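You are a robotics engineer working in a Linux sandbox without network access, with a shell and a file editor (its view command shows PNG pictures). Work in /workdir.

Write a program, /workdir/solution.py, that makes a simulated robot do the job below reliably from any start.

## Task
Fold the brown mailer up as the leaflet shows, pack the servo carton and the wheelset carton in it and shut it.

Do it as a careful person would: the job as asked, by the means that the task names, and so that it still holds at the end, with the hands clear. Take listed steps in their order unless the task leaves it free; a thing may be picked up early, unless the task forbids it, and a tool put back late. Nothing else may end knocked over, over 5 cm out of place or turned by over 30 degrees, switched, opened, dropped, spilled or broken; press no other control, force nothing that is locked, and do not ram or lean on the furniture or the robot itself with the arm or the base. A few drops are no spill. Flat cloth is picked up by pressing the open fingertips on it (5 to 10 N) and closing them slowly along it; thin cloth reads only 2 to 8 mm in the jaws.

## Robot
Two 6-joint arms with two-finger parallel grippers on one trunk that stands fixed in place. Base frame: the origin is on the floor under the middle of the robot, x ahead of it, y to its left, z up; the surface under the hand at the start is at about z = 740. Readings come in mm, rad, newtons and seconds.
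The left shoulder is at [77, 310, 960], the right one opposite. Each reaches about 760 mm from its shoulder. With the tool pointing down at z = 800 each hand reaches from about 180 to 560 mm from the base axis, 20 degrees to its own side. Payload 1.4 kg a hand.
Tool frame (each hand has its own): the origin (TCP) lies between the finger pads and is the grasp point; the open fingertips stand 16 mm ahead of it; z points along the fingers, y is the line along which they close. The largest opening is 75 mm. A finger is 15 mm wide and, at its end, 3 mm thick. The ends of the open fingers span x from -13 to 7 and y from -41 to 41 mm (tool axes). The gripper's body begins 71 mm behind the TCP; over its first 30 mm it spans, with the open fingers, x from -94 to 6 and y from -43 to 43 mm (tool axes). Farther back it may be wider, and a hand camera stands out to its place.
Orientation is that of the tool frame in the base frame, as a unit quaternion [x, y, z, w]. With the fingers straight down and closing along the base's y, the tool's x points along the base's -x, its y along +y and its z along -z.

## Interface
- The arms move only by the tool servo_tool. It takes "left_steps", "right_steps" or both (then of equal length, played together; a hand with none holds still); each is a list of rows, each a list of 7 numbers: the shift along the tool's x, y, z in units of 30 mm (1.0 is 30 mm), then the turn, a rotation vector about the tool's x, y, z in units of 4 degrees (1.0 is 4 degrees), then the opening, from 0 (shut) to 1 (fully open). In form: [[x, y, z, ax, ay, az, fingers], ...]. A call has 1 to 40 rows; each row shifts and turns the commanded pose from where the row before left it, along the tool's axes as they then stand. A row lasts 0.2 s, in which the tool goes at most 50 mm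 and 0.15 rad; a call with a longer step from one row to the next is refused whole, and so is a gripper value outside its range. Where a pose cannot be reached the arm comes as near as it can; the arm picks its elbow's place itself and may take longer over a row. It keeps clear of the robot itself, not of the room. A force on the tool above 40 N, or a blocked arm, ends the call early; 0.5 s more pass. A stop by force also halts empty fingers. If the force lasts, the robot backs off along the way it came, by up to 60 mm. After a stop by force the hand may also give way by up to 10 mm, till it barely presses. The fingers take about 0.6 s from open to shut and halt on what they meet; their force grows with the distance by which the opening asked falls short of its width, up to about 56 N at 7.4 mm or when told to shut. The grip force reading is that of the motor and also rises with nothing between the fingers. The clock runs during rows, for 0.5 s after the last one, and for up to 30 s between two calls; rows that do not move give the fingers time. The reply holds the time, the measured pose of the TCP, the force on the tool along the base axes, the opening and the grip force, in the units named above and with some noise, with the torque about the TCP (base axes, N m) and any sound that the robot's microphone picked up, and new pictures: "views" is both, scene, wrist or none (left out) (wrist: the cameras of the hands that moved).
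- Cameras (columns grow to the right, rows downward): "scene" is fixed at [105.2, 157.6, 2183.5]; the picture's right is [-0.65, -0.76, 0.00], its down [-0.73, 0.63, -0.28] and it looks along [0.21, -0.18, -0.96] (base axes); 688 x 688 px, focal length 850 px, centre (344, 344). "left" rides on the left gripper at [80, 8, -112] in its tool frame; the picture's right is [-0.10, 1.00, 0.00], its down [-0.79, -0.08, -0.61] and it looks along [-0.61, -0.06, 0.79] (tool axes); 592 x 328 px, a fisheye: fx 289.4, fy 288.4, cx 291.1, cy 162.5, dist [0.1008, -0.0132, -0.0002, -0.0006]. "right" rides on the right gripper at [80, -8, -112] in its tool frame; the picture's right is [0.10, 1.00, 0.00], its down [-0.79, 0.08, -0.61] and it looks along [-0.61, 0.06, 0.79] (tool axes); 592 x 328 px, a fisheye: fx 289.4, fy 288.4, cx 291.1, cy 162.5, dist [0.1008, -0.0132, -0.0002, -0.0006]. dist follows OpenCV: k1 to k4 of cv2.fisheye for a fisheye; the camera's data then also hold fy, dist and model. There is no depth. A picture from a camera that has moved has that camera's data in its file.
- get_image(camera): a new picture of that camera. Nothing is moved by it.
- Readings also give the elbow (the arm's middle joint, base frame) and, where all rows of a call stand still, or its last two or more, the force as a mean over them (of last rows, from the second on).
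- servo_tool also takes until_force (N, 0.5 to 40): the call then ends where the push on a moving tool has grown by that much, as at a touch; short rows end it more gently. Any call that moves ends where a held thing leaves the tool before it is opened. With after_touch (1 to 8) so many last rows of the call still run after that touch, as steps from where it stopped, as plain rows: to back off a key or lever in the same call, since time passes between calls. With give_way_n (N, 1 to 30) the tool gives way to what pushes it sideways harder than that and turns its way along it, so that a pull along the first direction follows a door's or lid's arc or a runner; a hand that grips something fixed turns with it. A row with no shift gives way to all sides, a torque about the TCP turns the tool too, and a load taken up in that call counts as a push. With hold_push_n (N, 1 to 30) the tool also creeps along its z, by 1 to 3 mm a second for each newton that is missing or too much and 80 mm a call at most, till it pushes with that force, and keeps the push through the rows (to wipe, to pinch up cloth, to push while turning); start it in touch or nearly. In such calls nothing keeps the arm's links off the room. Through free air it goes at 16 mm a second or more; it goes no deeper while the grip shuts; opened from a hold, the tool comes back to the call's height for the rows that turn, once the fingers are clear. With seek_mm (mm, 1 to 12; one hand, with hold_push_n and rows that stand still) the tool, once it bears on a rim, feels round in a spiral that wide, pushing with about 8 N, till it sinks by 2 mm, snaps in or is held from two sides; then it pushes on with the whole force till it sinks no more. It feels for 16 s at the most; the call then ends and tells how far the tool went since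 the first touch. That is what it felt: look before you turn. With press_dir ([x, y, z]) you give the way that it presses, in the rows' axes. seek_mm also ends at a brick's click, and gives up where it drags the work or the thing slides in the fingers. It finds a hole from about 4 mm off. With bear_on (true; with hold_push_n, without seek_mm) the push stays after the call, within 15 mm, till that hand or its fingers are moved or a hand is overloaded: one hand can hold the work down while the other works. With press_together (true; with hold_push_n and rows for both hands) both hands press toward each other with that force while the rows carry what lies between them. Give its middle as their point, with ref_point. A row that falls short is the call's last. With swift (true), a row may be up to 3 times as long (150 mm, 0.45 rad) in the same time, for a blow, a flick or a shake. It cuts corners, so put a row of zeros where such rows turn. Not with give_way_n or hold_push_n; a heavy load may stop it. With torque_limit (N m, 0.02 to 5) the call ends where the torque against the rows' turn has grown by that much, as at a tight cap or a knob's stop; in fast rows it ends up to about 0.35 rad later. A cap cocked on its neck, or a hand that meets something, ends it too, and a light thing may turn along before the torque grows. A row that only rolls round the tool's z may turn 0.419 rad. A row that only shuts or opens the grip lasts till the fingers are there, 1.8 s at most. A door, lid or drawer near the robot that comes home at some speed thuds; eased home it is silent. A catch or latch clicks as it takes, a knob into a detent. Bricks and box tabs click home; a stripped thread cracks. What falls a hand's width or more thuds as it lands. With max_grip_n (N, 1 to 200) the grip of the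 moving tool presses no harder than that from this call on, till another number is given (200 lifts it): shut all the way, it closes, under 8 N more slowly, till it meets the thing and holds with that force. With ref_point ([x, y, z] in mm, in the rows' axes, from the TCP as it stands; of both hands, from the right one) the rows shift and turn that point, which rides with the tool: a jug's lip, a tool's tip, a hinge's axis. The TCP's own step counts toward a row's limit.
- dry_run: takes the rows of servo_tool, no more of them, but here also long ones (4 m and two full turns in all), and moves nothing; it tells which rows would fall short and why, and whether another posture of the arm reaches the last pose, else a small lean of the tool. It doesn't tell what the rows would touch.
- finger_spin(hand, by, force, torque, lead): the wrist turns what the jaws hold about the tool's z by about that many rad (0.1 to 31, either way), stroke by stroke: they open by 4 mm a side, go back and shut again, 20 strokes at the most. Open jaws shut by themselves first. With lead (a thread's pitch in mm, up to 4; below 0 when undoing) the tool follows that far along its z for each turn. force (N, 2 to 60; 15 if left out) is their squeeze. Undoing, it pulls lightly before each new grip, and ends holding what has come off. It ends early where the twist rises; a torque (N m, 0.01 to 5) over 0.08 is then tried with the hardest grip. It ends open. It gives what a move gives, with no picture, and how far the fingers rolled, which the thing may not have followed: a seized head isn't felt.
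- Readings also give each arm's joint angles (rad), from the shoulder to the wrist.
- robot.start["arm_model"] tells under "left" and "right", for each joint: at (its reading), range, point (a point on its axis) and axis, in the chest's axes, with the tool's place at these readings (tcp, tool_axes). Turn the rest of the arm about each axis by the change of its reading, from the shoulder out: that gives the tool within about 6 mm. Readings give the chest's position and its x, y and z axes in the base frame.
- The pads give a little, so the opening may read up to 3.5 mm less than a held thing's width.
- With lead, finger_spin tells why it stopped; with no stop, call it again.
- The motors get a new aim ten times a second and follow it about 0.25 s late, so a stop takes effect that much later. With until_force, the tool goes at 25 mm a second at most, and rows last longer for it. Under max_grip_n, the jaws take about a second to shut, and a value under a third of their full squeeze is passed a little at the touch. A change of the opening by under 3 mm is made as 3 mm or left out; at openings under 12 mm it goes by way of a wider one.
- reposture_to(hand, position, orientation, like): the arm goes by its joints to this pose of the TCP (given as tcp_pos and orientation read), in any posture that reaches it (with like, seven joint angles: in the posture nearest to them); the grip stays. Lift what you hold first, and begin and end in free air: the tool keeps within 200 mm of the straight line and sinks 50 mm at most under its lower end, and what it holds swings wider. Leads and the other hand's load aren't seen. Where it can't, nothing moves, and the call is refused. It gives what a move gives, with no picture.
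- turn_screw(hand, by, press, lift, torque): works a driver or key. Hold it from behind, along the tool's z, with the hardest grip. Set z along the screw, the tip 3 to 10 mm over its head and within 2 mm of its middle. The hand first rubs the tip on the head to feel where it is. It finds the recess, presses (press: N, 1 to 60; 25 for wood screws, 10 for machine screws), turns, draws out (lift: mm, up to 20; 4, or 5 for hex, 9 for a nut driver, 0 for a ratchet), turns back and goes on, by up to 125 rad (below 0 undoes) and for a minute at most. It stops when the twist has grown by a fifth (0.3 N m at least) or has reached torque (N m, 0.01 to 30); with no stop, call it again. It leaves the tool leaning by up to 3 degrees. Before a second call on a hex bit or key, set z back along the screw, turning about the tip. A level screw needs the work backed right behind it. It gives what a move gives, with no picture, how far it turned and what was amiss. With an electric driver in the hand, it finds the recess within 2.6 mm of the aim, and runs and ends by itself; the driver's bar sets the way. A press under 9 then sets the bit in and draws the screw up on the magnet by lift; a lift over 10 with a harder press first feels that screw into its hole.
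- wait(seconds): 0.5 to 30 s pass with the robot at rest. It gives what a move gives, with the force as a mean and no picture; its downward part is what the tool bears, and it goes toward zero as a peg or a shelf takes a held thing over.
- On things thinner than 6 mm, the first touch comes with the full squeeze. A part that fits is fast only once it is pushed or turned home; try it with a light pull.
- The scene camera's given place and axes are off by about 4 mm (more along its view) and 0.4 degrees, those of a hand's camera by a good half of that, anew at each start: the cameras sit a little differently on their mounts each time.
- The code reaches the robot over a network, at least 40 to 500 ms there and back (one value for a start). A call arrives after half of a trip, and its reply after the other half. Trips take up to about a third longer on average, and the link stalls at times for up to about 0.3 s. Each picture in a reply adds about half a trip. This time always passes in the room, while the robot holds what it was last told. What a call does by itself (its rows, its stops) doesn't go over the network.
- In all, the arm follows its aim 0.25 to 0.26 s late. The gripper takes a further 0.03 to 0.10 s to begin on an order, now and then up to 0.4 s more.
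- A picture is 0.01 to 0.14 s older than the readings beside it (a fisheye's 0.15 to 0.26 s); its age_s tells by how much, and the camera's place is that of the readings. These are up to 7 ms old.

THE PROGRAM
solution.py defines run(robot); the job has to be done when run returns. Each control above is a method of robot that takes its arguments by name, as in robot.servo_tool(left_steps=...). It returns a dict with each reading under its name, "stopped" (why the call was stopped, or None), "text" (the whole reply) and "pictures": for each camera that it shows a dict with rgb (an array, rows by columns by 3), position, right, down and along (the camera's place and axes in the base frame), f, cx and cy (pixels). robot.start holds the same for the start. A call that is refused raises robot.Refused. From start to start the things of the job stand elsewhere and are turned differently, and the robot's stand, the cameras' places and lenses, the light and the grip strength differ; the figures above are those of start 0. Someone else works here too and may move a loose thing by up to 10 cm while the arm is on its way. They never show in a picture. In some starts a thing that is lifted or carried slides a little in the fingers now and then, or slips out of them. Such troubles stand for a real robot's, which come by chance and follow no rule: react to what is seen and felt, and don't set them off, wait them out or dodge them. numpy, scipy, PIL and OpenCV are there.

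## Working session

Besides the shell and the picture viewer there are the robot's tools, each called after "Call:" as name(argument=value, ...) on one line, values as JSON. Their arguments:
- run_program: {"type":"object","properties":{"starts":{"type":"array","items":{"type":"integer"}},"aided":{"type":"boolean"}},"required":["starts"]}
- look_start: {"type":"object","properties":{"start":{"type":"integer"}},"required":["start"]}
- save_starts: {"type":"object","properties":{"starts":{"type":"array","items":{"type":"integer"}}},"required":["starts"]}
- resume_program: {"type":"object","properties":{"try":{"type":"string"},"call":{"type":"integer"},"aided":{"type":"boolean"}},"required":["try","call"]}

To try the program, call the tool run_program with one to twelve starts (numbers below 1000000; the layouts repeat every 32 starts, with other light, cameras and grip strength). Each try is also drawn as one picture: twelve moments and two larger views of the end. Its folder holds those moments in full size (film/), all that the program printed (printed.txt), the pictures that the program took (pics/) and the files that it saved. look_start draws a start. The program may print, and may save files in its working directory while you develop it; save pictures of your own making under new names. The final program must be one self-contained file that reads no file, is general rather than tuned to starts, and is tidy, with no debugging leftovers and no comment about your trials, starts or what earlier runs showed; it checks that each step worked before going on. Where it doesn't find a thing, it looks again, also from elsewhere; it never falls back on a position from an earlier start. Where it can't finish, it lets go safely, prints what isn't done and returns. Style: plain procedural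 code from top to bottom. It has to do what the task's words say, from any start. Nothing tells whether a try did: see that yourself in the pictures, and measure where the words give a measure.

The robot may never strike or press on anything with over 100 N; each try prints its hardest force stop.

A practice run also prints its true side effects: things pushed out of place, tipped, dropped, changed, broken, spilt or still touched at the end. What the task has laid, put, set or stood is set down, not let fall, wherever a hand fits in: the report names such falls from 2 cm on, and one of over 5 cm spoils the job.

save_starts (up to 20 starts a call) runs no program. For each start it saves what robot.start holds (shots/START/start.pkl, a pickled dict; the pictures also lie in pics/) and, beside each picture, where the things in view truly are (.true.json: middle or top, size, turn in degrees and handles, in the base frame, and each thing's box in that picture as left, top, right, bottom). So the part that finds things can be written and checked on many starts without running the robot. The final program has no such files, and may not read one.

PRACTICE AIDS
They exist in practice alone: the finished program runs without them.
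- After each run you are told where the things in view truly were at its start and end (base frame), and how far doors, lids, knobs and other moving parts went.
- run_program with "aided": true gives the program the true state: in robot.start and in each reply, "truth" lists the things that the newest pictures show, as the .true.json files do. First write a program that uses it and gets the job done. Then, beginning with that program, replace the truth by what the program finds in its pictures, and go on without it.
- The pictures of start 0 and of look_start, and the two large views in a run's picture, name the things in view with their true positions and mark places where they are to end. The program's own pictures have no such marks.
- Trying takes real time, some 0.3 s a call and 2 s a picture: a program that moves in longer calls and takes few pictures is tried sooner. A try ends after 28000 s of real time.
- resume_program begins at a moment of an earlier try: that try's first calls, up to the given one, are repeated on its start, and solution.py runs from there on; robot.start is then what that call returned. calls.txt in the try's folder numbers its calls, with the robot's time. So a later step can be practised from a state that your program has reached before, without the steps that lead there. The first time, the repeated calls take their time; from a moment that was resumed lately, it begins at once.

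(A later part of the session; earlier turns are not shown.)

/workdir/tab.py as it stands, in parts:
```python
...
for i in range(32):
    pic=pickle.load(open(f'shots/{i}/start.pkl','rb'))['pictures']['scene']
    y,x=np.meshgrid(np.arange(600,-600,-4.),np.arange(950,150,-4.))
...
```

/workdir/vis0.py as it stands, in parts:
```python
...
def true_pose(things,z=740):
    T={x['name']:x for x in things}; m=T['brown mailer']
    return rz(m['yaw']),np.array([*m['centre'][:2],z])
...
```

View /workdir/v/a.png

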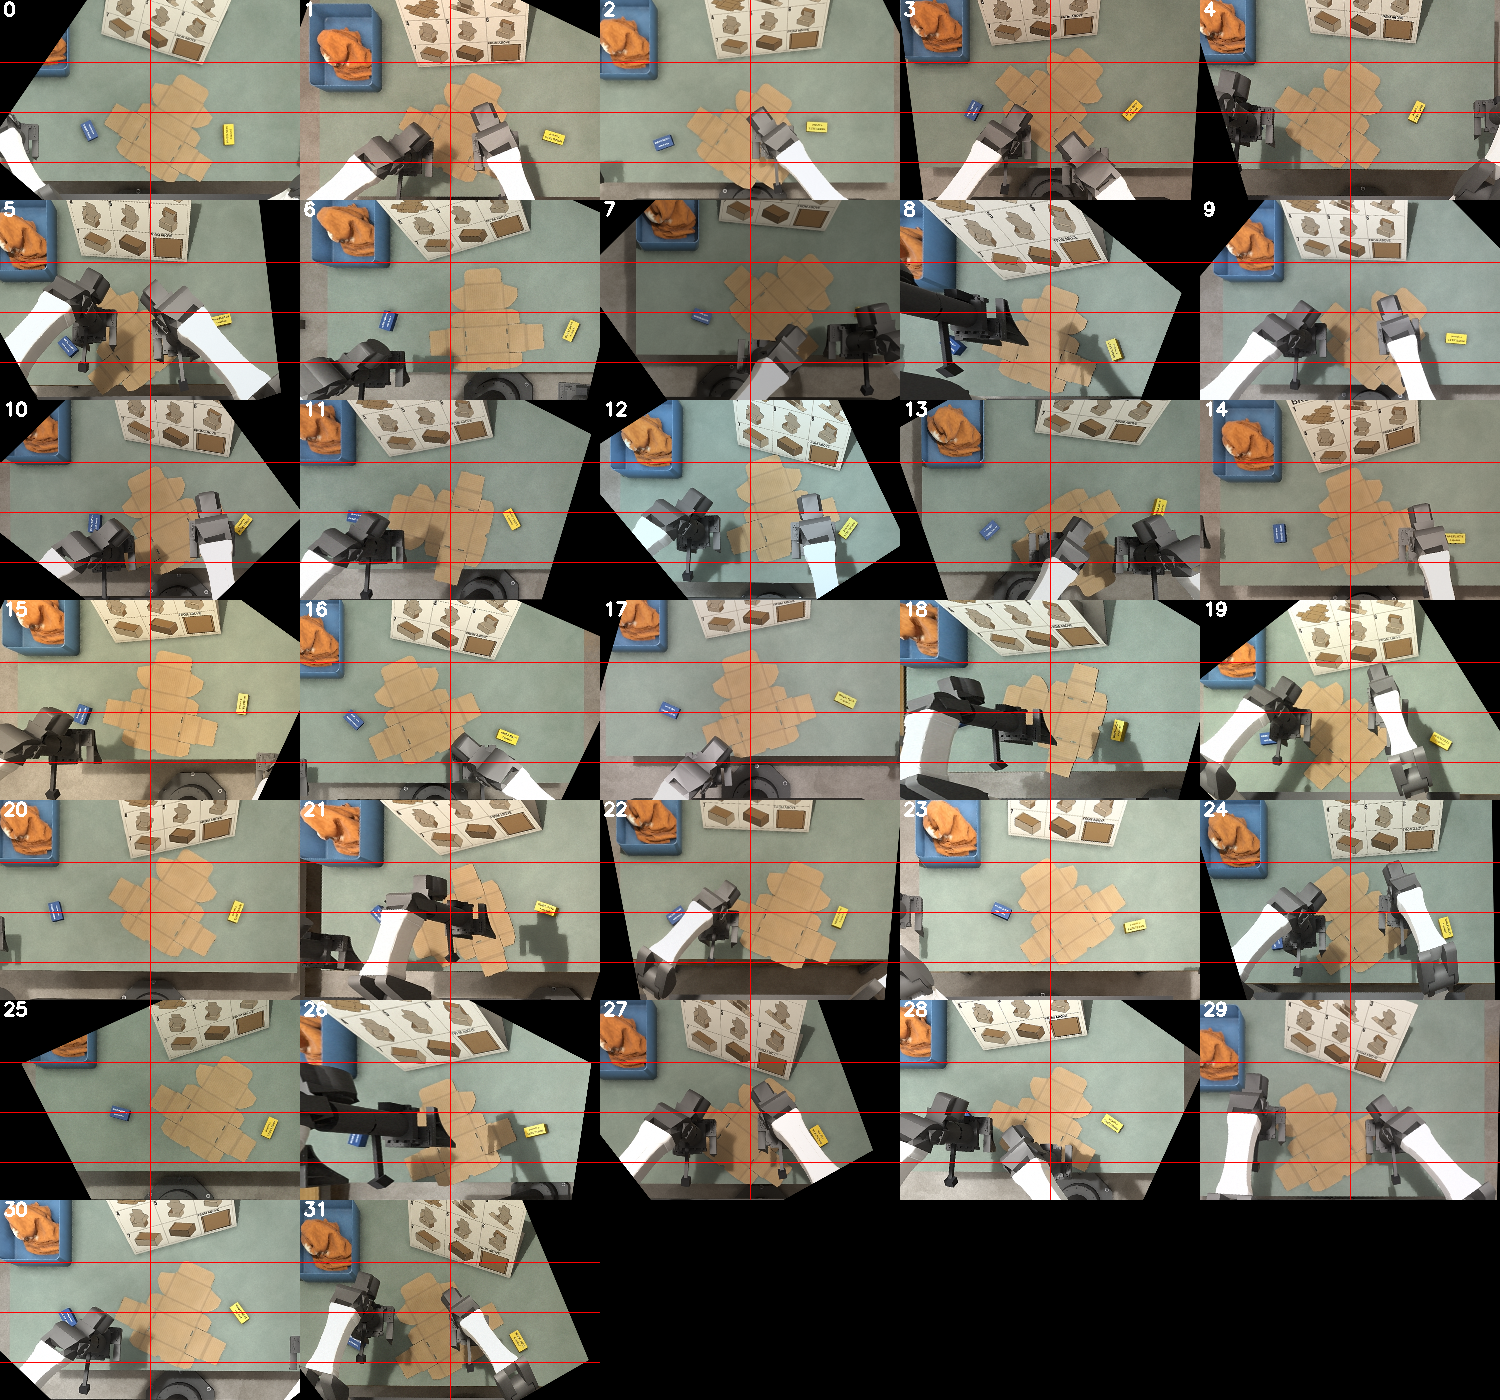

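```bash
cd /workdir; cat > core.py <<'E'
import cv2
import numpy as np
from scipy.ndimage import map_coordinates
from scipy.spatial.transform import Rotation

# ---------------------------------------------------------------- geometry

TABLE = 740.0
SIDE = {'left': 1, 'right': -1}
OTHER = {'left': 'right', 'right': 'left'}
DOWN = np.diag([-1.0, 1.0, -1.0])
EYE = np.eye(3)


def vec(*values):
    return np.array(values, float)


def turn(v):
    """Rotation matrix of a rotation vector."""
    return cv2.Rodrigues(np.asarray(v, float))[0]


def unturn(R):
    """Rotation vector of a rotation matrix."""
    return Rotation.from_matrix(R).as_rotvec()


def rx(degrees):
    return turn([np.radians(degrees), 0, 0])


def ry(degrees):
    return turn([0, np.radians(degrees), 0])


def rz(degrees):
    return turn([0, 0, np.radians(degrees)])


def wrap(degrees, period=360):
    return (degrees + period / 2) % period - period / 2


# ---------------------------------------------------------------- arm model

JOINTS = [0, 1, 3, 4, 5, 6]
FRICTION = vec(5.5, 22, 14.5, 11, 11.5, 10) / 1000   # rad that a joint trails its aim
BACKLASH = vec(2.5, 1, 0, 1, 1, 1.5) / 1000
TIP = vec(0, 0, 16)
# joint zeros (6), shift and tilt of the arm's foot (5), shift and turn of its camera (6)
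SPREAD = np.r_[.008, .02, .02, .04, .04, .05, 2, 2, 2, .003, .003, 2, 2, 2, .003, .003, .003]

ARM = {}
STATE = {}


def set_up(robot):
    """Takes over the arms' models and their present posture."""
    STATE.clear()
    STATE.update(robot=robot, reply=robot.start, views=[], scene_fix=np.zeros(6))
    for hand in SIDE:
        model = robot.start['arm_model'][hand]
        chest = vec(0, 0, round(robot.start['chest position'][2]))
        axes = np.array(model['axis'])[JOINTS]
        q = np.array(model['at'])[JOINTS]
        ARM[hand] = arm = dict(
            at=q, limits=np.array(model['range'])[JOINTS], points=np.array(model['point'])[JOINTS] + chest,
            axes=axes / np.linalg.norm(axes, axis=1)[:, None], tcp=model['tcp'] + chest,
            tool=Rotation.from_matrix(np.transpose(model['tool_axes'])).as_matrix(),
            errors=np.zeros(len(SPREAD)), goal=q, aim=q, sense=np.zeros(6), trim=np.zeros(6), grip=1.0)
        p, R = nominal_pose(hand, q)
        place, axes = camera_of(robot.start['pictures'][hand])
        arm['camera'] = R.T @ (place - p), R.T @ axes


def nominal_pose(hand, q, jacobian=False):
    """Pose of the TCP as the robot reckons it from its joints."""
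    arm = ARM[hand]
    R, p, axes, points = EYE, np.zeros(3), [], []
    for axis, point, angle in zip(arm['axes'], arm['points'], q - arm['at']):
        axes.append(R @ axis)
        points.append(R @ point + p)
        R = R @ turn(axis * angle)
        p = points[-1] - R @ point
    tcp = R @ arm['tcp'] + p
    if jacobian:
        return tcp, R @ arm['tool'], np.array(axes), np.array(points)
    return tcp, R @ arm['tool']


def true_pose(hand, q, errors=None):
    """Place of the fingertips' middle and the tool's axes, with the arm's measured errors."""
    e = ARM[hand]['errors'] if errors is None else errors
    p, R = nominal_pose(hand, q + e[:6])
    foot, tilt = ARM[hand]['points'][0], turn([e[9], e[10], 0])
    return foot + e[6:9] + tilt @ (p + R @ TIP - foot), tilt @ R


def true_camera(hand, q, errors=None):
    e = ARM[hand]['errors'] if errors is None else errors
    p, R = true_pose(hand, q, e)
    place, axes = ARM[hand]['camera']
    return p + R @ (place - TIP + e[11:14]), R @ turn(e[14:17]) @ axes


def solve_joints(hand, p, R, q=None, rounds=60):
    """Joints that bring the fingertips to a pose, and how far they miss it; the place counts most."""
    arm = ARM[hand]
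    if q is None:
        foot = arm['points'][0]
        q = vec(arm['axes'][0, 2] * np.arctan2(p[1] - foot[1], p[0] - foot[0]), .6, 1.5, .6, np.pi / 2, 0)
    low, high = arm['limits'][:, 0] + .04, arm['limits'][:, 1] - .04
    weight = vec(1, 1, 1, 60, 60, 60)
    for _ in range(rounds):
        now, axes_now = true_pose(hand, q)
        miss = np.r_[p - now, unturn(R @ axes_now.T)] * weight
        if np.linalg.norm(miss) < .03:
            break
        _, _, axes, points = nominal_pose(hand, q + arm['errors'][:6], True)
        J = np.vstack([np.cross(axes, now - points).T, axes.T]) * weight[:, None]
        step = np.linalg.solve(J.T @ J + 9 * np.eye(6), J.T @ miss)
        J = J * ~((q <= low) & (step < 0) | (q >= high) & (step > 0))
        step = np.linalg.solve(J.T @ J + 9 * np.eye(6), J.T @ miss)
        if np.abs(step).max() < 1e-4:
            break
        q = np.clip(q + step * min(1, .4 / np.abs(step).max()), low, high)
    return q, np.linalg.norm(miss)


def joints(hand, reply=None):
    """The joints' readings, less the gears' play."""
    reply = reply or STATE['reply']
    return np.array(reply[hand + '_joint angles'])[JOINTS] - BACKLASH * ARM[hand]['sense']


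def tip(hand):
    return true_pose(hand, joints(hand))[0]


def goal(hand):
    return true_pose(hand, ARM[hand]['goal'])


# ---------------------------------------------------------------- motion

def trace(hand, waypoints, speed=120):
    """Joint goals, one a row, along straight lines through (place, axes[, opening]) waypoints."""
    q, grip = ARM[hand]['goal'], ARM[hand]['grip']
    p0, R0 = goal(hand)
    path = []
    for p1, R1, *opening in waypoints:
        grip = opening[0] if opening else grip
        w = unturn(R1 @ R0.T)
        n = int(np.ceil(max(np.linalg.norm(p1 - p0) * 5 / speed, np.linalg.norm(w) / min(.11, speed / 900), 1)))
        for k in range(1, n + 1):
            q, miss = solve_joints(hand, p0 + (p1 - p0) * k / n, turn(w * k / n) @ R0, q)
            STATE['miss'] = max(STATE.get('miss', 0), miss)
            path.append((q, grip))
        p0, R0 = p1, R1
    return path


def swing(hand, p, R, grip=None):
    """Joint goals, one a row, straight through joint space to a pose."""
    q0, (q1, miss) = ARM[hand]['goal'], solve_joints(hand, p, R)
    STATE['miss'] = max(STATE.get('miss', 0), miss)
    n = int(np.abs((q1 - q0) / vec(.07, .07, .08, .11, .11, .13)).max()) + 1
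    return [(q0 + (q1 - q0) * k / n, ARM[hand]['grip'] if grip is None else grip) for k in range(1, n + 1)]


def rows_for(hand, path):
    """Turns joint goals into rows, leading each joint by what its friction makes it trail."""
    arm, rows = ARM[hand], []
    for q, grip in path:
        arm['sense'] = np.clip(arm['sense'] + (q - arm['goal']) / .002, -1, 1)
        aim = q + arm['sense'] * (FRICTION * .9 + BACKLASH) + arm['trim']
        aim = np.clip(aim, arm['limits'][:, 0] + .005, arm['limits'][:, 1] - .005)
        for n in range(1, 30):
            poses = [nominal_pose(hand, arm['aim'] + (aim - arm['aim']) * k / n) for k in range(n + 1)]
            steps = [np.r_[a[1].T @ (b[0] - a[0]) / 30, np.degrees(unturn(a[1].T @ b[1])) / 4, grip]
                     for a, b in zip(poses, poses[1:])]
            if all(np.linalg.norm(s[:3]) < 1.62 and np.linalg.norm(s[3:6]) < 2.1 for s in steps):
                break
        rows.append([s.tolist() for s in steps])
        arm.update(goal=q, aim=aim, grip=grip)
    return rows


def play(paths, rest=1, views='none', **options):
    """Runs the hands' paths together."""
    count = max(len(path) for path in paths.values())
    groups = {hand: rows_for(hand, path + (count - len(path)) * (path[-1:] or [(ARM[hand]['goal'], ARM[hand]['grip'])]))
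              for hand, path in paths.items()}
    rows = {hand: [] for hand in paths}
    for k in range(count):
        longest = max(len(group[k]) for group in groups.values())
        for hand, group in groups.items():
            rows[hand] += group[k] + [[0.0] * 6 + group[k][0][6:]] * (longest - len(group[k]))
    for hand in rows:
        rows[hand] += [[0.0] * 6 + [float(ARM[hand]['grip'])]] * rest
    total = len(rows[hand])
    for k in range(0, total, 40):
        steps = {hand + '_steps': r[k:k + 40] for hand, r in rows.items()}
        reply = STATE['reply'] = STATE['robot'].servo_tool(views=views if k + 40 >= total else 'none', **steps, **options)
        if reply['stopped']:
            for hand in paths:
                q = np.array(reply[hand + '_joint angles'])[JOINTS]
                ARM[hand].update(goal=q, aim=q, sense=np.zeros(6), trim=np.zeros(6))
            break
    return reply


def move(hand, *waypoints, speed=120, **options):
    ARM[hand]['trim'] = ARM[hand]['trim'] * .5
    return play({hand: trace(hand, waypoints, speed)}, **options)


def settle(*hands, within=1.0, tries=3):
    """Corrects what the joints still miss of their goals, in free air."""
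    for _ in range(tries):
        off = [hand for hand in hands if np.linalg.norm(tip(hand) - goal(hand)[0]) > within]
        if not off:
            return
        for hand in off:
            arm = ARM[hand]
            miss = arm['goal'] - joints(hand)
            moving = np.abs(miss) > vec(1.1, 1.1, 1.5, 2.5, 2.5, 6) / 1000
            onward = np.sign(miss) * arm['sense'] > .5
            arm['trim'] = np.clip(arm['trim'] + miss * moving * np.where(onward, 1, .7), -.03, .03)
            arm['sense'] = np.where(moving, np.sign(miss), arm['sense'])
        play({hand: [(ARM[hand]['goal'], ARM[hand]['grip'])] for hand in off})


# ---------------------------------------------------------------- cameras

def camera_of(picture):
    axes = np.transpose([picture['right'], picture['down'], picture['along']])
    return np.array(picture['position'], float), Rotation.from_matrix(axes).as_matrix()


def project(picture, camera, points):
    X = (points - camera[0]) @ camera[1]
    if 'dist' not in picture:
        return vec(picture['cx'], picture['cy']) + picture['f'] * X[..., :2] / X[..., 2:]
    r = np.hypot(X[..., :1], X[..., 1:2]) + 1e-9
    t = np.minimum(np.arctan2(r, X[..., 2:]), 1.6)
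    bent = t * np.polyval(np.r_[picture['dist'][::-1], 1], t * t)
    return vec(picture['cx'], picture['cy']) + vec(picture['f'], picture['fy']) * X[..., :2] * bent / r


def colours(picture):
    """Redness, blueness and brightness, as logarithms."""
    f = picture['rgb'].astype('f4') + 3
    layers = np.log(f[..., 0] / f[..., 1]), np.log(f[..., 2] / f[..., 1]), np.log(f.mean(-1))
    return [cv2.GaussianBlur(layer, (0, 0), .7) for layer in layers]


def arc(x, y, radius, start, end, count):
    return [(x + radius * np.cos(a), y + radius * np.sin(a)) for a in np.radians(np.linspace(start, end, count))]


def mirrored(half):
    return np.array(half + [(-x, y) for x, y in half[::-1]], float)


# The flat blank; x runs along the front wall, y from the front wall to the lid.
OUTLINE = mirrored(arc(0, -119.2, 11, 90, 0, 5) + [
    (85, -119.2), (85, -117.5), (110, -116), (135.4, -101), (135.4, -60), (132, -56), (153.5, -55.6),
    (153.5, -51.6), (160, -51.6), (223.8, -48.7), (223.8, -38), (226, -36), (226, -21), (223.8, -19),
    (223.8, 19), (226, 21), (226, 36), (223.8, 38), (223.8, 48.7), (160, 51.6), (153.5, 51.6), (153.5, 55.6),
    (132, 56), (135.4, 60), (135.4, 101), (110, 116), (85, 117.5), (78, 121), (91, 124), (105.7, 133),
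    (121, 148.5), (133.6, 166.5), (133.6, 198.3), (77.5, 218.3), (77.5, 224), (72.8, 224)] + arc(52.8, 263.4, 20, 0, 90, 5))


def edge_samples(polygon, step=4.0, gap=2.5):
    """Points along a polygon's sides and the outward normals there."""
    points, normals = [], []
    for a, b in zip(polygon, np.roll(polygon, -1, 0)):
        length = np.linalg.norm(b - a)
        if length >= 7:
            t = (b - a) / length
            for s in np.linspace(gap, length - gap, max(int(length / step), 1)):
                points.append([*(a + t * s), 2.5])
                normals.append([t[1], -t[0], 0])
    return np.array(points), np.array(normals)


RIM, RIM_NORMAL = edge_samples(OUTLINE)


def find_edges(layers, uv, normal, reach):
    """Along each normal, the offset in pixels at which card gives way to table, and whether it does."""
    s = np.arange(-reach - 4, reach + 4.01, .5)
    at = uv[:, None] + normal[:, None] * s[None, :, None]
    red, light = (map_coordinates(layers[k], [at[..., 1], at[..., 0]], order=1, cval=np.nan) for k in (0, 2))
    drop = cv2.filter2D(np.nan_to_num(red), -1, np.r_[np.ones(6), 0, -np.ones(6)][None])
    best = drop[:, 8:-8].argmax(1) + 8
    window = np.arange(len(uv))[:, None], best[:, None] + np.arange(-7, 8)
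    red_near, light_near = red[window], light[window]
    inner, outer = red_near[:, :3].mean(1), red_near[:, -3:].mean(1)
    share = np.clip((red_near[:, 2:-2] - outer[:, None]) / (inner - outer + 1e-6)[:, None], -.2, 1.2)
    found = (np.isfinite(red).all(1) & (inner - outer > .15)
             & (np.abs(light_near[:, :3].mean(1) - light_near[:, -3:].mean(1)) < .6))
    return np.where(found, s[best] + (share.sum(1) - 5.5) / 2, 0), found


def shifted(camera, change):
    """A camera pose after a shift and a turn about the frame's origin."""
    R = turn(change[3:])
    return R @ camera[0] + change[:3], R @ camera[1]


def fit_camera(picture, camera, reaches, planar=False):
    """The camera's pose in the flat blank's frame, its information matrix and the count of fitting points."""
    layers = colours(picture)
    stiff = np.diag([1e-3] * 3 + [50] * 3) + planar * np.diag([0, 0, 1e6, 1e12, 1e12, 0])
    for reach in reaches:
        uv = project(picture, camera, RIM)
        along = project(picture, camera, RIM + np.cross([0, 0, 1], RIM_NORMAL)) - uv
        normal = along[:, ::-1] * [1, -1] / (np.linalg.norm(along, axis=1)[:, None] + 1e-9)
        normal *= np.sign(((project(picture, camera, RIM + RIM_NORMAL) - uv) * normal).sum(1))[:, None]
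        offset, found = find_edges(layers, uv, normal, reach)
        J = np.stack([((project(picture, shifted(camera, d), RIM) - uv) * normal).sum(1) / d.sum()
                      for d in np.diag([.1] * 3 + [1e-3] * 3)], 1)
        change = np.zeros(6)
        for scale in reach / vec(1, 2, 3, 4, 5, 5):
            weight = found / (1 + ((offset - J @ change) / scale) ** 2) ** 2
            information = J.T @ (J * weight[:, None])
            change = np.linalg.solve(information + stiff, J.T @ (weight * offset))
        camera = shifted(camera, change)
    return camera, information, int((found & (np.abs(offset - J @ change) < 1.5)).sum())


def frame(pose):
    """Origin and axes of a thing that lies on the table at (x, y, degrees)."""
    return vec(pose[0], pose[1], TABLE), rz(pose[2])


def seen_from(pose, camera):
    origin, axes = frame(pose)
    return axes.T @ (camera[0] - origin), axes.T @ camera[1]


def scene_camera(picture, fix=None):
    fix = STATE['scene_fix'] if fix is None else fix
    place, axes = camera_of(picture)
    return place + fix[:3], turn(fix[3:]) @ axes


def add_view(name, picture, pose, placing):
    """Keeps a picture of the flat blank for the calibration, if the outline fits in it."""
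    q = None if name == 'scene' else joints(name)
    camera = scene_camera(picture) if q is None else true_camera(name, q)
    reaches = (12, 8, 4, 3, 3) if q is None else (40, 30, 25, 15, 8, 4, 3, 3)
    camera, information, count = fit_camera(picture, seen_from(pose, camera), reaches)
    if count > 110:
        spread = np.linalg.inv(information + 1e-6 * np.eye(6)) + np.diag([.5] * 3 + [.002] * 3) ** 2
        STATE['views'].append(dict(name=name, q=q, picture=picture if q is None else None, camera=camera, placing=placing,
                                   root=np.linalg.cholesky(np.linalg.inv(spread)).T))
    return count


def calibrate(poses):
    """Fits the arms' errors, the scene camera's and the blank's poses to all views; gives the poses."""
    n = len(SPREAD)
    spread = np.r_[SPREAD, SPREAD, 4, 4, 8, .007, .007, .007, np.tile([100, 100, 30], len(poses))]
    centre = np.r_[np.zeros(2 * n + 6), np.ravel(poses)]
    x = np.r_[ARM['left']['errors'], ARM['right']['errors'], STATE['scene_fix'], np.ravel(poses)]
    own = {'left': np.arange(n), 'right': n + np.arange(n), 'scene': 2 * n + np.arange(6)}

    def misfit(view, values):
        errors, pose = values[:-3], values[-3:]
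        camera = scene_camera(view['picture'], errors) if view['q'] is None else true_camera(view['name'], view['q'], errors)
        place, axes = seen_from(pose, camera)
        R = axes @ view['camera'][1].T
        return view['root'] @ np.r_[place - R @ view['camera'][0], unturn(R)]

    for step in range(6):
        H, g = np.eye(len(x)), (centre - x) / spread
        for view in STATE['views']:
            used = np.r_[own[view['name']], 2 * n + 6 + 3 * view['placing'] + np.arange(3)]
            r = misfit(view, x[used])
            J = np.stack([(misfit(view, x[used] + d) - r) * 1e3 for d in np.diag(spread[used] / 1e3)], 1)
            view['misfit'] = np.linalg.norm(r)
            weight = 1 / (1 + (view['misfit'] / 5) ** 2) if step > 1 else 1
            H[np.ix_(used, used)] += weight * J.T @ J
            g[used] -= weight * J.T @ r
        x = x + spread * np.linalg.solve(H, g)
    ARM['left']['errors'], ARM['right']['errors'], STATE['scene_fix'] = x[:n], x[n:2 * n], x[2 * n:2 * n + 6]
    return list(x[2 * n + 6:].reshape(-1, 3))
E
cat > dev.py <<'E'
import pickle, os, json, time, copy, cv2, numpy as np
np.set_printoptions(precision=1,suppress=True,linewidth=220)
_f=None
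def say(*a):
    global _f
    if _f is None: _f=open('notes.txt','w')
    print(*[round(float(x),1) if isinstance(x,(float,np.floating)) else x for x in a],file=_f,flush=True)
def pack(r):
    r=dict(r)
    if r.get('pictures'): r['pictures']={k:{**p,'rgb':cv2.imencode('.png',p['rgb'])[1]} for k,p in r['pictures'].items()}
    return r
def unpack(r):
    r=dict(r)
    if r.get('pictures'): r['pictures']={k:{**p,'rgb':cv2.imdecode(p['rgb'],1)} for k,p in r['pictures'].items()}
    return r
def load(run):
    L=[]
    with open(f'/workdir/runs/{run}/log.pkl','rb') as f:
        while True:
            try: L.append(pickle.load(f))
            except EOFError: return L
class Rec:
    """Logs every reply; on a resumed try, serves the first replies from the earlier try's log."""
    def __init__(s,robot,run=None,call=0):
        s.r=robot; s.Refused=getattr(robot,'Refused',Exception); s.n=0; s.truth={}
        s.cache=load(run)[:call+1] if run and (robot is None or robot.start['t']>0) else []
        s.f=open('log.pkl','wb')
        s.start=unpack(s.cache[0][2]) if s.cache else robot.start
        s.note('start',{},s.start)
    def note(s,name,kw,r):
        pickle.dump((name,kw,pack(r)),s.f); s.f.flush()
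        s.last=r
        if r.get('pictures'): s.fresh=set()
        for x in r.get('truth') or []:
            s.truth[x['name'].replace('brown mailer ','')]=x
            if r.get('pictures'): s.fresh.add(x['name'].replace('brown mailer ',''))
    def __getattr__(s,name):
        def call(**kw):
            s.n+=1
            if s.n<len(s.cache):
                if s.cache[s.n][0]!=name: say('!! cache mismatch',s.n,name)
                elif any(np.shape(kw[k])!=np.shape(s.cache[s.n][1].get(k)) or np.abs(np.array(kw[k])-s.cache[s.n][1][k]).max()>.02 for k in kw if 'steps' in k): say('!! cache differs',s.n)
                r=unpack(s.cache[s.n][2])
            else: r=getattr(s.r,name)(**kw)
            s.note(name,kw,r)
            if r.get('stopped'): say('!! stopped',s.n,r['stopped'])
            known=[l for l in r.get('text','').split('\n') if l and not l.startswith(('t:','left_','right_','chest','left joints','right joints','truth'))]
            if known: say('   >>',s.n,known)
            return r
        return call
    def angles(s):
        ab=lambda n:''.join(w[0] for w in n.split()).upper() if ' ' in n else n
        return ' '.join(f"{ab(n)}={x['now']:.0f}" for n,x in sorted(s.truth.items()) if 'now' in x and n in s.fresh and abs(x['now'])>.4)
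    def pose(s):
        m=s.truth['brown mailer']; return np.array([*m['centre'][:2],m['yaw']])
E
cat > sheet.py <<'E'
import sys,dev,cv2,numpy as np,core
# usage: sheet.py run first last [cams] [cols]
run=sys.argv[1];a=int(sys.argv[2]);b=int(sys.argv[3]);cams=sys.argv[4] if len(sys.argv)>4 else 'slr';cols=int(sys.argv[5]) if len(sys.argv)>5 else 4
pick=[int(x) for x in sys.argv[6].split(',')] if len(sys.argv)>6 else None
L=dev.load(run);T=[]
W=1600//cols;H=W*3//4 if 's' in cams else W*328//592
for n,(name,kw,r) in enumerate(L):
    if not a<=n<=b or (pick and n not in pick): continue
    for k,p in dev.unpack(r).get('pictures',{}).items():
        if k[0] not in cams: continue
        im=p['rgb'][...,::-1].copy()
        if k=='scene':
            c=core.project(p,core.camera_of(p),np.array([400,0,780.]));c2=core.project(p,core.camera_of(p),np.array([500,0,780.]))
            s=W/np.linalg.norm(c2-c)/5.6; ang=np.degrees(np.arctan2(*(c2-c)[::-1]))+90
            M=cv2.getRotationMatrix2D(tuple(c),ang,s);M[:,2]+=np.array([W/2,H*.58])-c
            im=cv2.warpAffine(im,M,(W,H),flags=cv2.INTER_CUBIC)
        else:
            im=cv2.resize(im,(W,W*328//592),interpolation=cv2.INTER_AREA if W<592 else cv2.INTER_CUBIC); im=np.vstack([im,np.zeros((H-len(im),W,3),'u1')])
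        im=np.uint8(255*(im/255.)**.8)
        cv2.putText(im,f'{n}{k[0]}',(3,18),0,.6,(0,0,255),2);T.append(im)
T+=[T[0]*0]*(-len(T)%cols)
cv2.imwrite('v/a.png',np.vstack([np.hstack(T[i:i+cols]) for i in range(0,len(T),cols)]))
E
cat > exp.py <<'E'
from core import *
from dev import say, Rec
def park(hand): return swing(hand, vec(280, 430*SIDE[hand], 930), DOWN, 1)
def look(tag=''):
    rb=STATE['robot']; r=rb.get_image(camera='scene'); say(rb.n,tag,'|',rb.pose(),rb.angles()); return r['pictures']['scene']
def W(pose,p): o,A=frame(pose); return o+A@p
def rep(h,tag=''):
    rb=STATE['robot']; o,A=frame(STATE['pose'])
    say(rb.n,tag,h,'tip',A.T@(tip(h)-o),'err',A.T@(tip(h)-goal(h)[0]),'F',A.T@STATE['reply'][h+'_contact_force'],'miss',STATE.pop('miss',0))
def prepare(robot,target):
    set_up(robot)
    play({h:park(h) for h in SIDE})
    look('start'); pose=STATE['pose']=robot.pose()
    h='right' if pose[1]<0 else 'left'
    c=vec(0,20,0); t=wrap(target[2]-pose[2])
    R=rz(-30*SIDE[h]-t/2)@DOWN
    play({h:swing(h,W(pose,c)+[0,0,80],R)})
    move(h,(W(pose,c)+[0,0,-22],R),speed=60); rep(h,'press')
    move(h,(W(target,c)+[0,0,-22],rz(t)@R),speed=60); rep(h,'drag')
    move(h,(W(target,c)+[0,0,100],rz(t)@R)); play({h:park(h)})
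    pic=look('dragged'); pose=robot.pose()
    add_view('scene',pic,pose,0)
    for h in SIDE:
        s=SIDE[h]
        for yaw,head,tilt,d in ((-40,0,0,260),(-130,-40,25,230),(-20,-130,35,220),(60,-40,30,230),(-70,30,35,240)):
            R=rz(head*s)@ry(-tilt)@rz((yaw-head)*s)@DOWN
            c=W(pose,vec(-20*s,20,0)); p=c+R@vec(-30,0,0)+[0,0,d-130]
            play({h:swing(h,p,R)},rest=2,views='wrist')
            say(robot.n,h,add_view(h,STATE['reply']['pictures'][h],pose,0),STATE.pop('miss'))
        play({h:park(h)})
    pose=STATE['pose']=calibrate([pose])[0]
    say('cal',pose,[round(v['misfit'],1) for v in STATE['views']])
    for h in SIDE: say(ARM[h]['errors']/np.where(SPREAD<1,.001,1))
    return pose
E
cat > solution.py <<'E'
import sys; sys.path.insert(0,'/workdir')
from exp import *
def run(robot):
    robot=Rec(robot)
    pose=prepare(robot,vec(380,0,-90))
    o,A=frame(pose)
    # finger shape
    Rr=rz(90)@ry(-35)@DOWN
    pr=vec(380,-40,820)
    c=pr+Rr@(vec(80,-8,-128)+vec(-.61,.06,.79)*260)
    for yaw,g in ((0,0),(-90,0),(-90,1)):
        play({'left':swing('left',vec(380,110,830),rz(yaw)@DOWN,g)},rest=3)
        play({'right':swing('right',vec(380,-10,850),rz(90)@ry(-50)@DOWN,1)},rest=3,views='wrist')
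    play({h:park(h) for h in SIDE})
    import pickle; pickle.dump(ARM,open('arm.pkl','wb'))
    # hold and scoop
    h='left'; R=rz(-90)@ry(-25)@rz(90)@DOWN
    R=rz(-90)@ry(-20)@DOWN
    play({h:swing(h,W(pose,vec(-20,0,60)),R,1)}); move(h,(W(pose,vec(-20,0,15)),R)); settle(h); rep(h,'above')
    for z in (8,4,0,-4,-10,-18): move(h,(W(pose,vec(-20,0,z)),R),speed=40); rep(h,'hold')
    h='right'; R=rx(30)@DOWN
    play({h:swing(h,W(pose,vec(245,0,60)),R,0)}); move(h,(W(pose,vec(240,0,12)),R)); rep(h,'above'); settle(h); rep(h,'above')
    for z in (6,2,-2,-5): move(h,(W(pose,vec(240,0,z)),R),speed=40); rep(h,'down')
    for x in (232,226,220,214,208): move(h,(W(pose,vec(x,0,-3)),R),speed=30,views='wrist'); rep(h,'push'); say(robot.pose(),robot.angles())
    for x,z in ((208,3),(208,8),(206,14),(202,22),(195,32),(185,42)): move(h,(W(pose,vec(x,0,z)),R),speed=30,views='both'); rep(h,'lift'); say(robot.pose(),robot.angles())
E
```

```text
(no output)
```

Call:
run_program(starts=[10], aided=true)

```text
start 10: the program ran to its end; ended at 151 s after 56 calls; force stops 0; side effects: swap box is still touched; picture: runs/005_start10/film.png
truly, at the start (base frame, mm): brown mailer middle [396.0, -86.0, 741.0], turned -64.0 degrees; servo carton middle [446.0, 223.0, 750.0], turned -5.0 degrees; brown mailer inside top [399.0, -84.0, 743.0], turned -64.0 degrees; wheelset carton middle [441.0, -359.0, 749.0], turned 142.0 degrees; brown mailer left wall top middle [327.0, 55.0, 741.0], turned to 0.0 degrees (shut 90.0, open 0.0); brown mailer left inner wall middle [311.0, 87.0, 741.0], turned to 0.0 degrees (shut 90.0, open 0.0); brown mailer left front ear middle [271.0, -25.0, 741.0], turned to -0.0 degrees (shut 90.0, open 0.0); brown mailer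 left outer wall middle [342.0, 23.0, 741.0], turned to -0.0 degrees (shut 90.0, open 0.0); brown mailer right front ear middle [367.0, -221.0, 741.0], turned to -0.0 degrees (shut 90.0, open 0.0); brown mailer left back ear middle [424.0, 49.0, 741.0], turned to 0.0 degrees (shut 90.0, open 0.0); brown mailer front wall middle [318.0, -124.0, 741.0], turned to 0.0 degrees (shut 90.0, open 0.0); brown mailer right outer wall middle [449.0, -195.0, 741.0], turned to -0.0 degrees (shut 90.0, open 0.0); brown mailer right wall top middle [464.0, -227.0, 741.0], turned to 0.0 degrees (shut 90.0, open 0.0); brown mailer right inner wall middle [480.0, -258.0, 741.0], turned to 0.0 degrees (shut 90.0, open 0.0); brown mailer back wall middle [473.0, -48.0, 741.0], turned to -0.0 degrees (shut 90.0, open 0.0); brown mailer left lid wing middle [505.0, 80.0, 741.0], turned to 0.0 degrees (shut 90.0, open 0.0)
truly, at the end (base frame, mm): brown mailer middle [395.0, -33.0, 741.0], turned -68.0 degrees; servo carton middle [446.0, 223.0, 750.0], turned -5.0 degrees; brown mailer inside top [399.0, -32.0, 743.0], turned -68.0 degrees; wheelset carton middle [441.0, -359.0, 749.0], turned 142.0 degrees; brown mailer right inner wall middle [467.0, -212.0, 742.0], turned to -0.0 degrees (shut 90.0, open 0.0); brown mailer right wall top middle [454.0, -179.0, 742.0], turned to -0.0 degrees (shut 90.0, open 0.0); brown mailer back wall middle [476.0, -1.0, 741.0], turned to -0.0 degrees (shut 90.0, open 0.0); brown mailer right outer wall middle [440.0, -146.0, 742.0], turned to 0.0 degrees (shut 90.0, open 0.0); brown mailer front wall middle [315.0, -65.0, 742.0], turned to 0.0 degrees (shut 90.0, open 0.0); brown mailer left outer wall middle [350.0, 79.0, 742.0], turned to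 0.0 degrees (shut 90.0, open 0.0); brown mailer left back ear middle [434.0, 99.0, 742.0], turned to 0.0 degrees (shut 90.0, open 0.0); brown mailer left front ear middle [276.0, 36.0, 742.0], turned to 0.0 degrees (shut 90.0, open 0.0); brown mailer right front ear middle [357.0, -166.0, 742.0], turned to 0.0 degrees (shut 90.0, open 0.0); brown mailer right back ear middle [515.0, -103.0, 742.0], turned to 0.0 degrees (shut 90.0, open 0.0); brown mailer left wall top middle [337.0, 112.0, 742.0], turned to -0.0 degrees (shut 90.0, open 0.0); brown mailer left inner wall middle [324.0, 145.0, 742.0], turned to 0.0 degrees (shut 90.0, open 0.0)
truly, parts that move: brown mailer left wall top turns from 90 (shut) to 0 (open) degrees: 0 at the start, 0 to 0 on the way, -0 at the end; brown mailer left inner wall turns from 90 (shut) to 0 (open) degrees: 0 at the start, 0 to 0 on the way, 0 at the end; brown mailer left front ear turns from 90 (shut) to 0 (open) degrees: -0 at the start, -0 to -0 on the way, 0 at the end; brown mailer left outer wall turns from 90 (shut) to 0 (open) degrees: -0 at the start, -0 to -0 on the way, 0 at the end; brown mailer right front ear turns from 90 (shut) to 0 (open) degrees: -0 at the start, -0 to -0 on the way, 0 at the end; brown mailer left back ear turns from 90 (shut) to 0 (open) degrees: 0 at the start, 0 to 0 on the way, 0 at the end; brown mailer front wall turns from 90 (shut) to 0 (open) degrees: 0 at the start, 0 to 0 on the way, 0 at the end; brown mailer right outer wall turns from 90 (shut) to 0 (open) degrees: -0 at the start, -0 to -0 on the way, 0 at the end
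```

```bash
cd /workdir; r=$(ls -t runs | head -1); echo $r; cat runs/$r/notes.txt | cut -c1-220
```

```text
005_start10
   >> 2 ['taken']
2 start | [396. -86. -64.] 
4 press right tip [ 0.2 19.   3.2] err [ 0.2 -1.  25.2] F [-0.9 -2.  12.7] miss 0.0
5 drag right tip [-54.8  32.2   5. ] err [20.8 -9.1 27. ] F [  6.2 -10.4  10.9] miss 0.0
   >> 8 ['taken']
8 dragged | [395. -33. -68.] 
9 left 194 6.7
10 left 117 0.0
11 left 188 5.5
12 left 167 0.0
13 left 155 0.0
15 right 203 2.7
16 right 160 0.0
17 right 141 5.4
18 right 168 0.0
19 right 176 0.0
cal [395.1 -33.3 -68. ] [np.float64(0.3), np.float64(3.7), np.float64(3.3), np.float64(5.5), np.float64(2.7), np.float64(3.3), np.float64(5.9), np.float64(3.0), np.float64(5.5), np.float64(2.9), np.float64(4.0)]
[-7.9  0.3 13.2 -1.8  2.  80.4  0.   0.3  0.4  5.4 -1.   1.  -0.9 -1.7  1.1  2.5 -0. ]
[-11.8  -7.5  31.3 -24.3 -33.8 -33.1   0.6  -0.6   0.8  -4.   -1.2   0.8   1.5  -2.5   4.2   0.4  -0.6]
32 above left tip [-21.4  -0.8  16.6] err [-1.4 -0.8  1.6] F [-1.5 -0.3  1. ] miss 0.0
33 hold left tip [-22.   -1.1   9.2] err [-2.  -1.1  1.2] F [-0.4  0.5  2.1] miss 0.0
34 hold left tip [-21.4  -0.7   4.8] err [-1.4 -0.7  0.8] F [1.2 0.3 1.1] miss 0.0
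35 hold left tip [-20.8  -0.4   2.8] err [-0.8 -0.4  2.8] F [-0.5  0.4  3.1] miss 0.0
36 hold left tip [-20.8  -0.4   2.8] err [-0.8 -0.4  6.8] F [-1.9  1.2  6.8] miss 0.0
37 hold left tip [-20.7  -0.3   2. ] err [-0.7 -0.3 12. ] F [-1.7  1.6  8.1] miss 0.0
38 hold left tip [-20.1  -1.1   2. ] err [-0.1 -1.1 20. ] F [-3.4 -0.2 13.5] miss 0.0
40 above right tip [240.2  -1.6  12.7] err [ 0.2 -1.6  0.7] F [1.  1.2 2.6] miss 0.0
41 above right tip [240.8  -0.2  12.3] err [ 0.8 -0.2  0.3] F [-4.5 -7.9  1. ] miss 0
42 down right tip [243.1   5.   10. ] err [3.1 5.  4. ] F [1.1 0.6 3. ] miss 0.0
43 down right tip [240.2   1.3   3.3] err [0.2 1.3 1.3] F [ 0.2 -0.4  2.1] miss 0.0
44 down right tip [239.5  -0.2  -2.4] err [-0.5 -0.2 -0.4] F [-0.3 -3.4  4.9] miss 0.0
45 down right tip [239.5  -0.2  -2.4] err [-0.5 -0.2  2.6] F [-0.6 -3.6  5. ] miss 0.0
46 push right tip [238.5   0.4  -2.4] err [6.5 0.4 0.6] F [ 6.7  6.1 -1.2] miss 0.0
[395. -33. -68.] 
47 push right tip [234.7   1.3  -2.6] err [8.7 1.3 0.4] F [6.3 5.1 0.3] miss 0.0
[395. -33. -68.] 
48 push right tip [228.2   2.3  -2.4] err [8.2 2.3 0.6] F [5.9 5.2 0.6] miss 0.0
[395. -33. -68.] 
49 push right tip [225.9   2.4  -2. ] err [11.9  2.4  1. ] F [ 7.6  4.3 -0.3] miss 0.0
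[395. -33. -68.] 
50 push right tip [225.2   2.1  -2.6] err [17.2  2.1  0.4] F [ 7.7  4.4 -0.2] miss 0.0
[395. -33. -68.] 
51 lift right tip [224.7   1.9  -1.6] err [16.8  1.9 -4.6] F [ 7.7  5.5 -2.8] miss 0.0
[395. -33. -68.] 
52 lift right tip [214.6   0.4   3. ] err [ 6.6  0.4 -5. ] F [ 1.   1.  -2.7] miss 0.0
[395. -33. -68.] 
53 lift right tip [205.4  -1.8  10.6] err [-0.6 -1.8 -3.4] F [ 3.4  5.3 -2.1] miss 0.0
[395. -33. -68.] 
54 lift right tip [200.8  -2.6  17.5] err [-1.2 -2.6 -4.5] F [ 3.6  6.2 -3.1] miss 0.0
[395. -33. -68.] 
55 lift right tip [195.8  -2.8  26.7] err [ 0.8 -2.8 -5.3] F [ 3.3  6.1 -1.6] miss 0.0
[395. -33. -68.] 
56 lift right tip [185.5  -2.5  37.5] err [ 0.5 -2.4 -4.5] F [ 4.   5.6 -2.3] miss 0.0
[395. -33. -68.] 
```

```bash
cd /workdir; cat > fing.py <<'E'
import dev,pickle
from core import *
L=dev.load('005_start10'); ARM.update(pickle.load(open('runs/005_start10/arm.pkl','rb')))
out=[]
for n,(name,kw,r) in enumerate(L):
    if 21<n<29 and 'right' in r.get('pictures',{}):
        r=dev.unpack(r);pic=r['pictures']['right']
        cam=true_camera('right',joints('right',r)); p,R=true_pose('left',joints('left',r)); p=p-R@TIP
        S=5
        a,z=np.meshgrid(np.arange(-100,30,1/S) if not out else np.arange(-65,65,1/S),np.arange(-90,30,1/S))
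        P=np.stack([a,a*0+(3),z],-1) if not out else np.stack([a*0,a,z],-1)
        uv=project(pic,cam,P@R.T+p).astype('f4')
        im=cv2.remap(pic['rgb'][...,::-1].copy(),uv[...,0],uv[...,1],cv2.INTER_CUBIC); im=np.uint8(255*(im/255.)**.6)
        for k in range(0,130,10):
            im[:,int(k*S+(25 if out else 0))%650]=(0,0,255) if k==(60 if out else 100) else (0,200,200)
        for k in range(0,120,10): im[k*S]=(0,0,255) if k==90 else (0,200,200)
        out.append(im); print(n,R.T@(cam[0]-p))
cv2.imwrite('v/b.png',np.hstack(out))
E
python3 fing.py; python3 sheet.py 005_start10 46 56 r 3 46,49,50,51,52,53
```

```text
22 [  -9.6 -270.1  -22.6]
24 [-269.4    8.5  -25.4]
26 [-269.3    8.4  -24.2]
```

View /workdir/v/b.png

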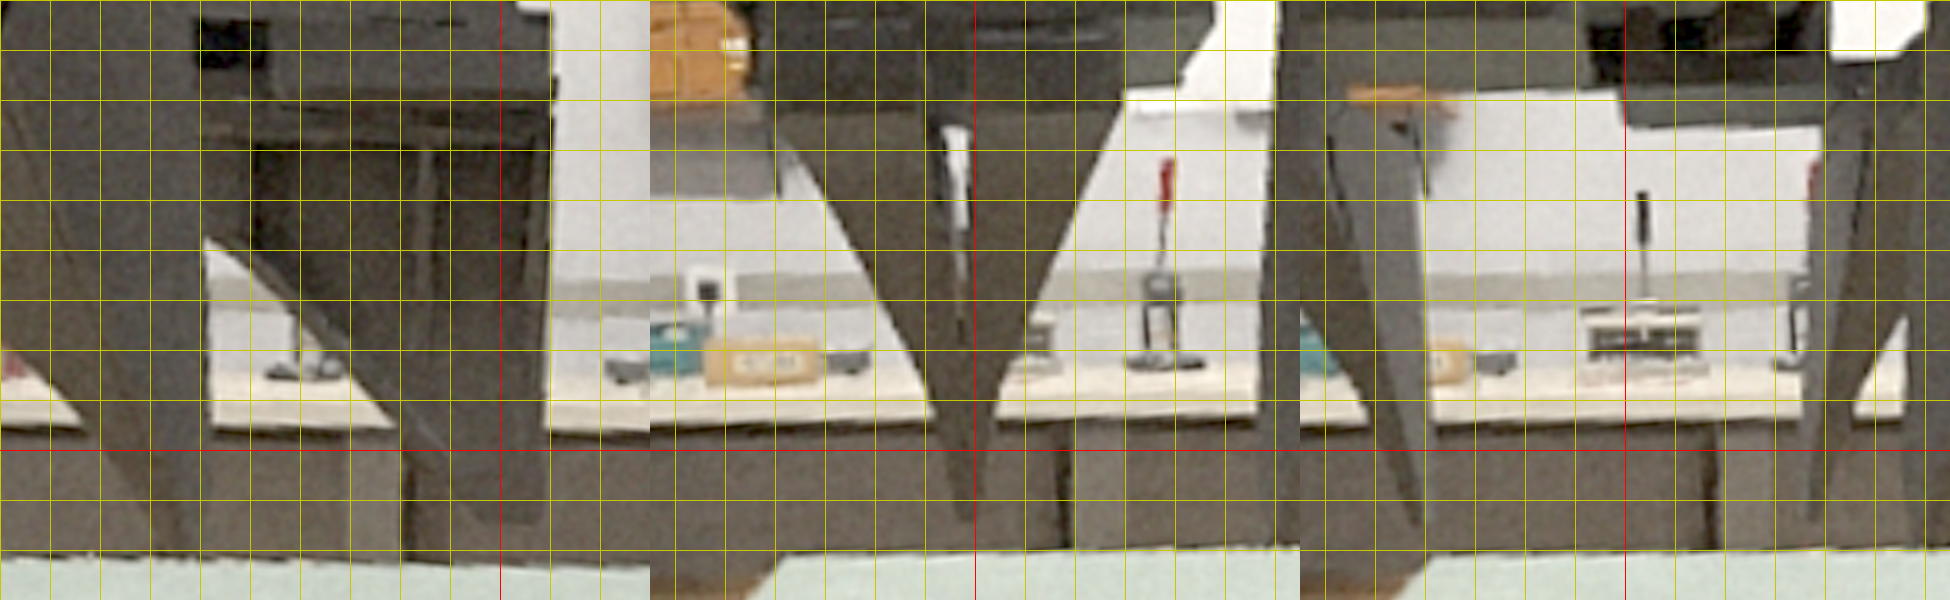

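View /workdir/v/a.png

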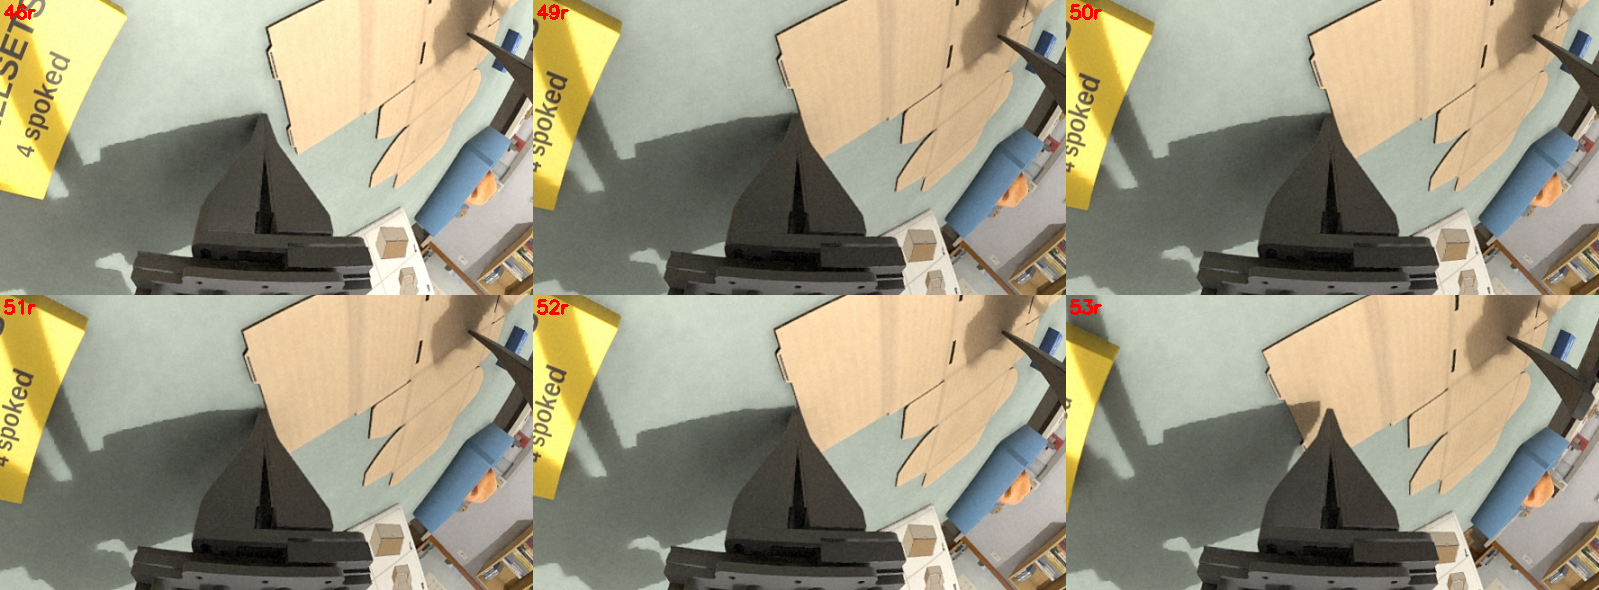

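```bash
cd /workdir; sed -i "s/if known: say/if known and known!=['taken']: say/" dev.py; sed -i "s/round(v\['misfit'\],1)/round(float(v['misfit']),1)/" exp.py; cat > solution.py <<'E'
import sys; sys.path.insert(0,'/workdir')
from exp import *
def run(robot):
    robot=Rec(robot,'005_start10',20)
    pose=prepare(robot,vec(380,0,-90))
    o,A=frame(pose)
    h='left'; R=rz(-90)@ry(-20)@DOWN
    play({h:swing(h,W(pose,vec(-20,0,60)),R,1)}); move(h,(W(pose,vec(-20,0,15)),R)); move(h,(W(pose,vec(-20,0,-20)),R),speed=40); rep(h,'hold')
    h='right'
    for tilt in (60,40,20,5):
        R=A@rz(90)@rx(tilt)@DOWN   # tool y up-inwards
        off=R@vec(0,38,0)
        def go(x,z,**k):
            r=move(h,(W(pose,vec(x,0,z))+off,R),**k); say(robot.n,tilt,(x,z),A.T@(tip(h)-off-o),A.T@r[h+'_contact_force'],robot.angles() if 'views' in k else '',STATE.pop('miss'))
        play({h:swing(h,W(pose,vec(240,0,60))+off,R,1)})
        go(234,12); go(232,-4,speed=40); go(222,-3,speed=30);go(212,-3,speed=30,views='wrist'); go(202,-3,speed=30,views='wrist')
        for x,z in ((208,1),(212,5),(212,10),(210,20)): go(x,z,speed=30,views='wrist')
        go(250,30); go(250,60,views='wrist')
E
```

```text
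(no output)
```

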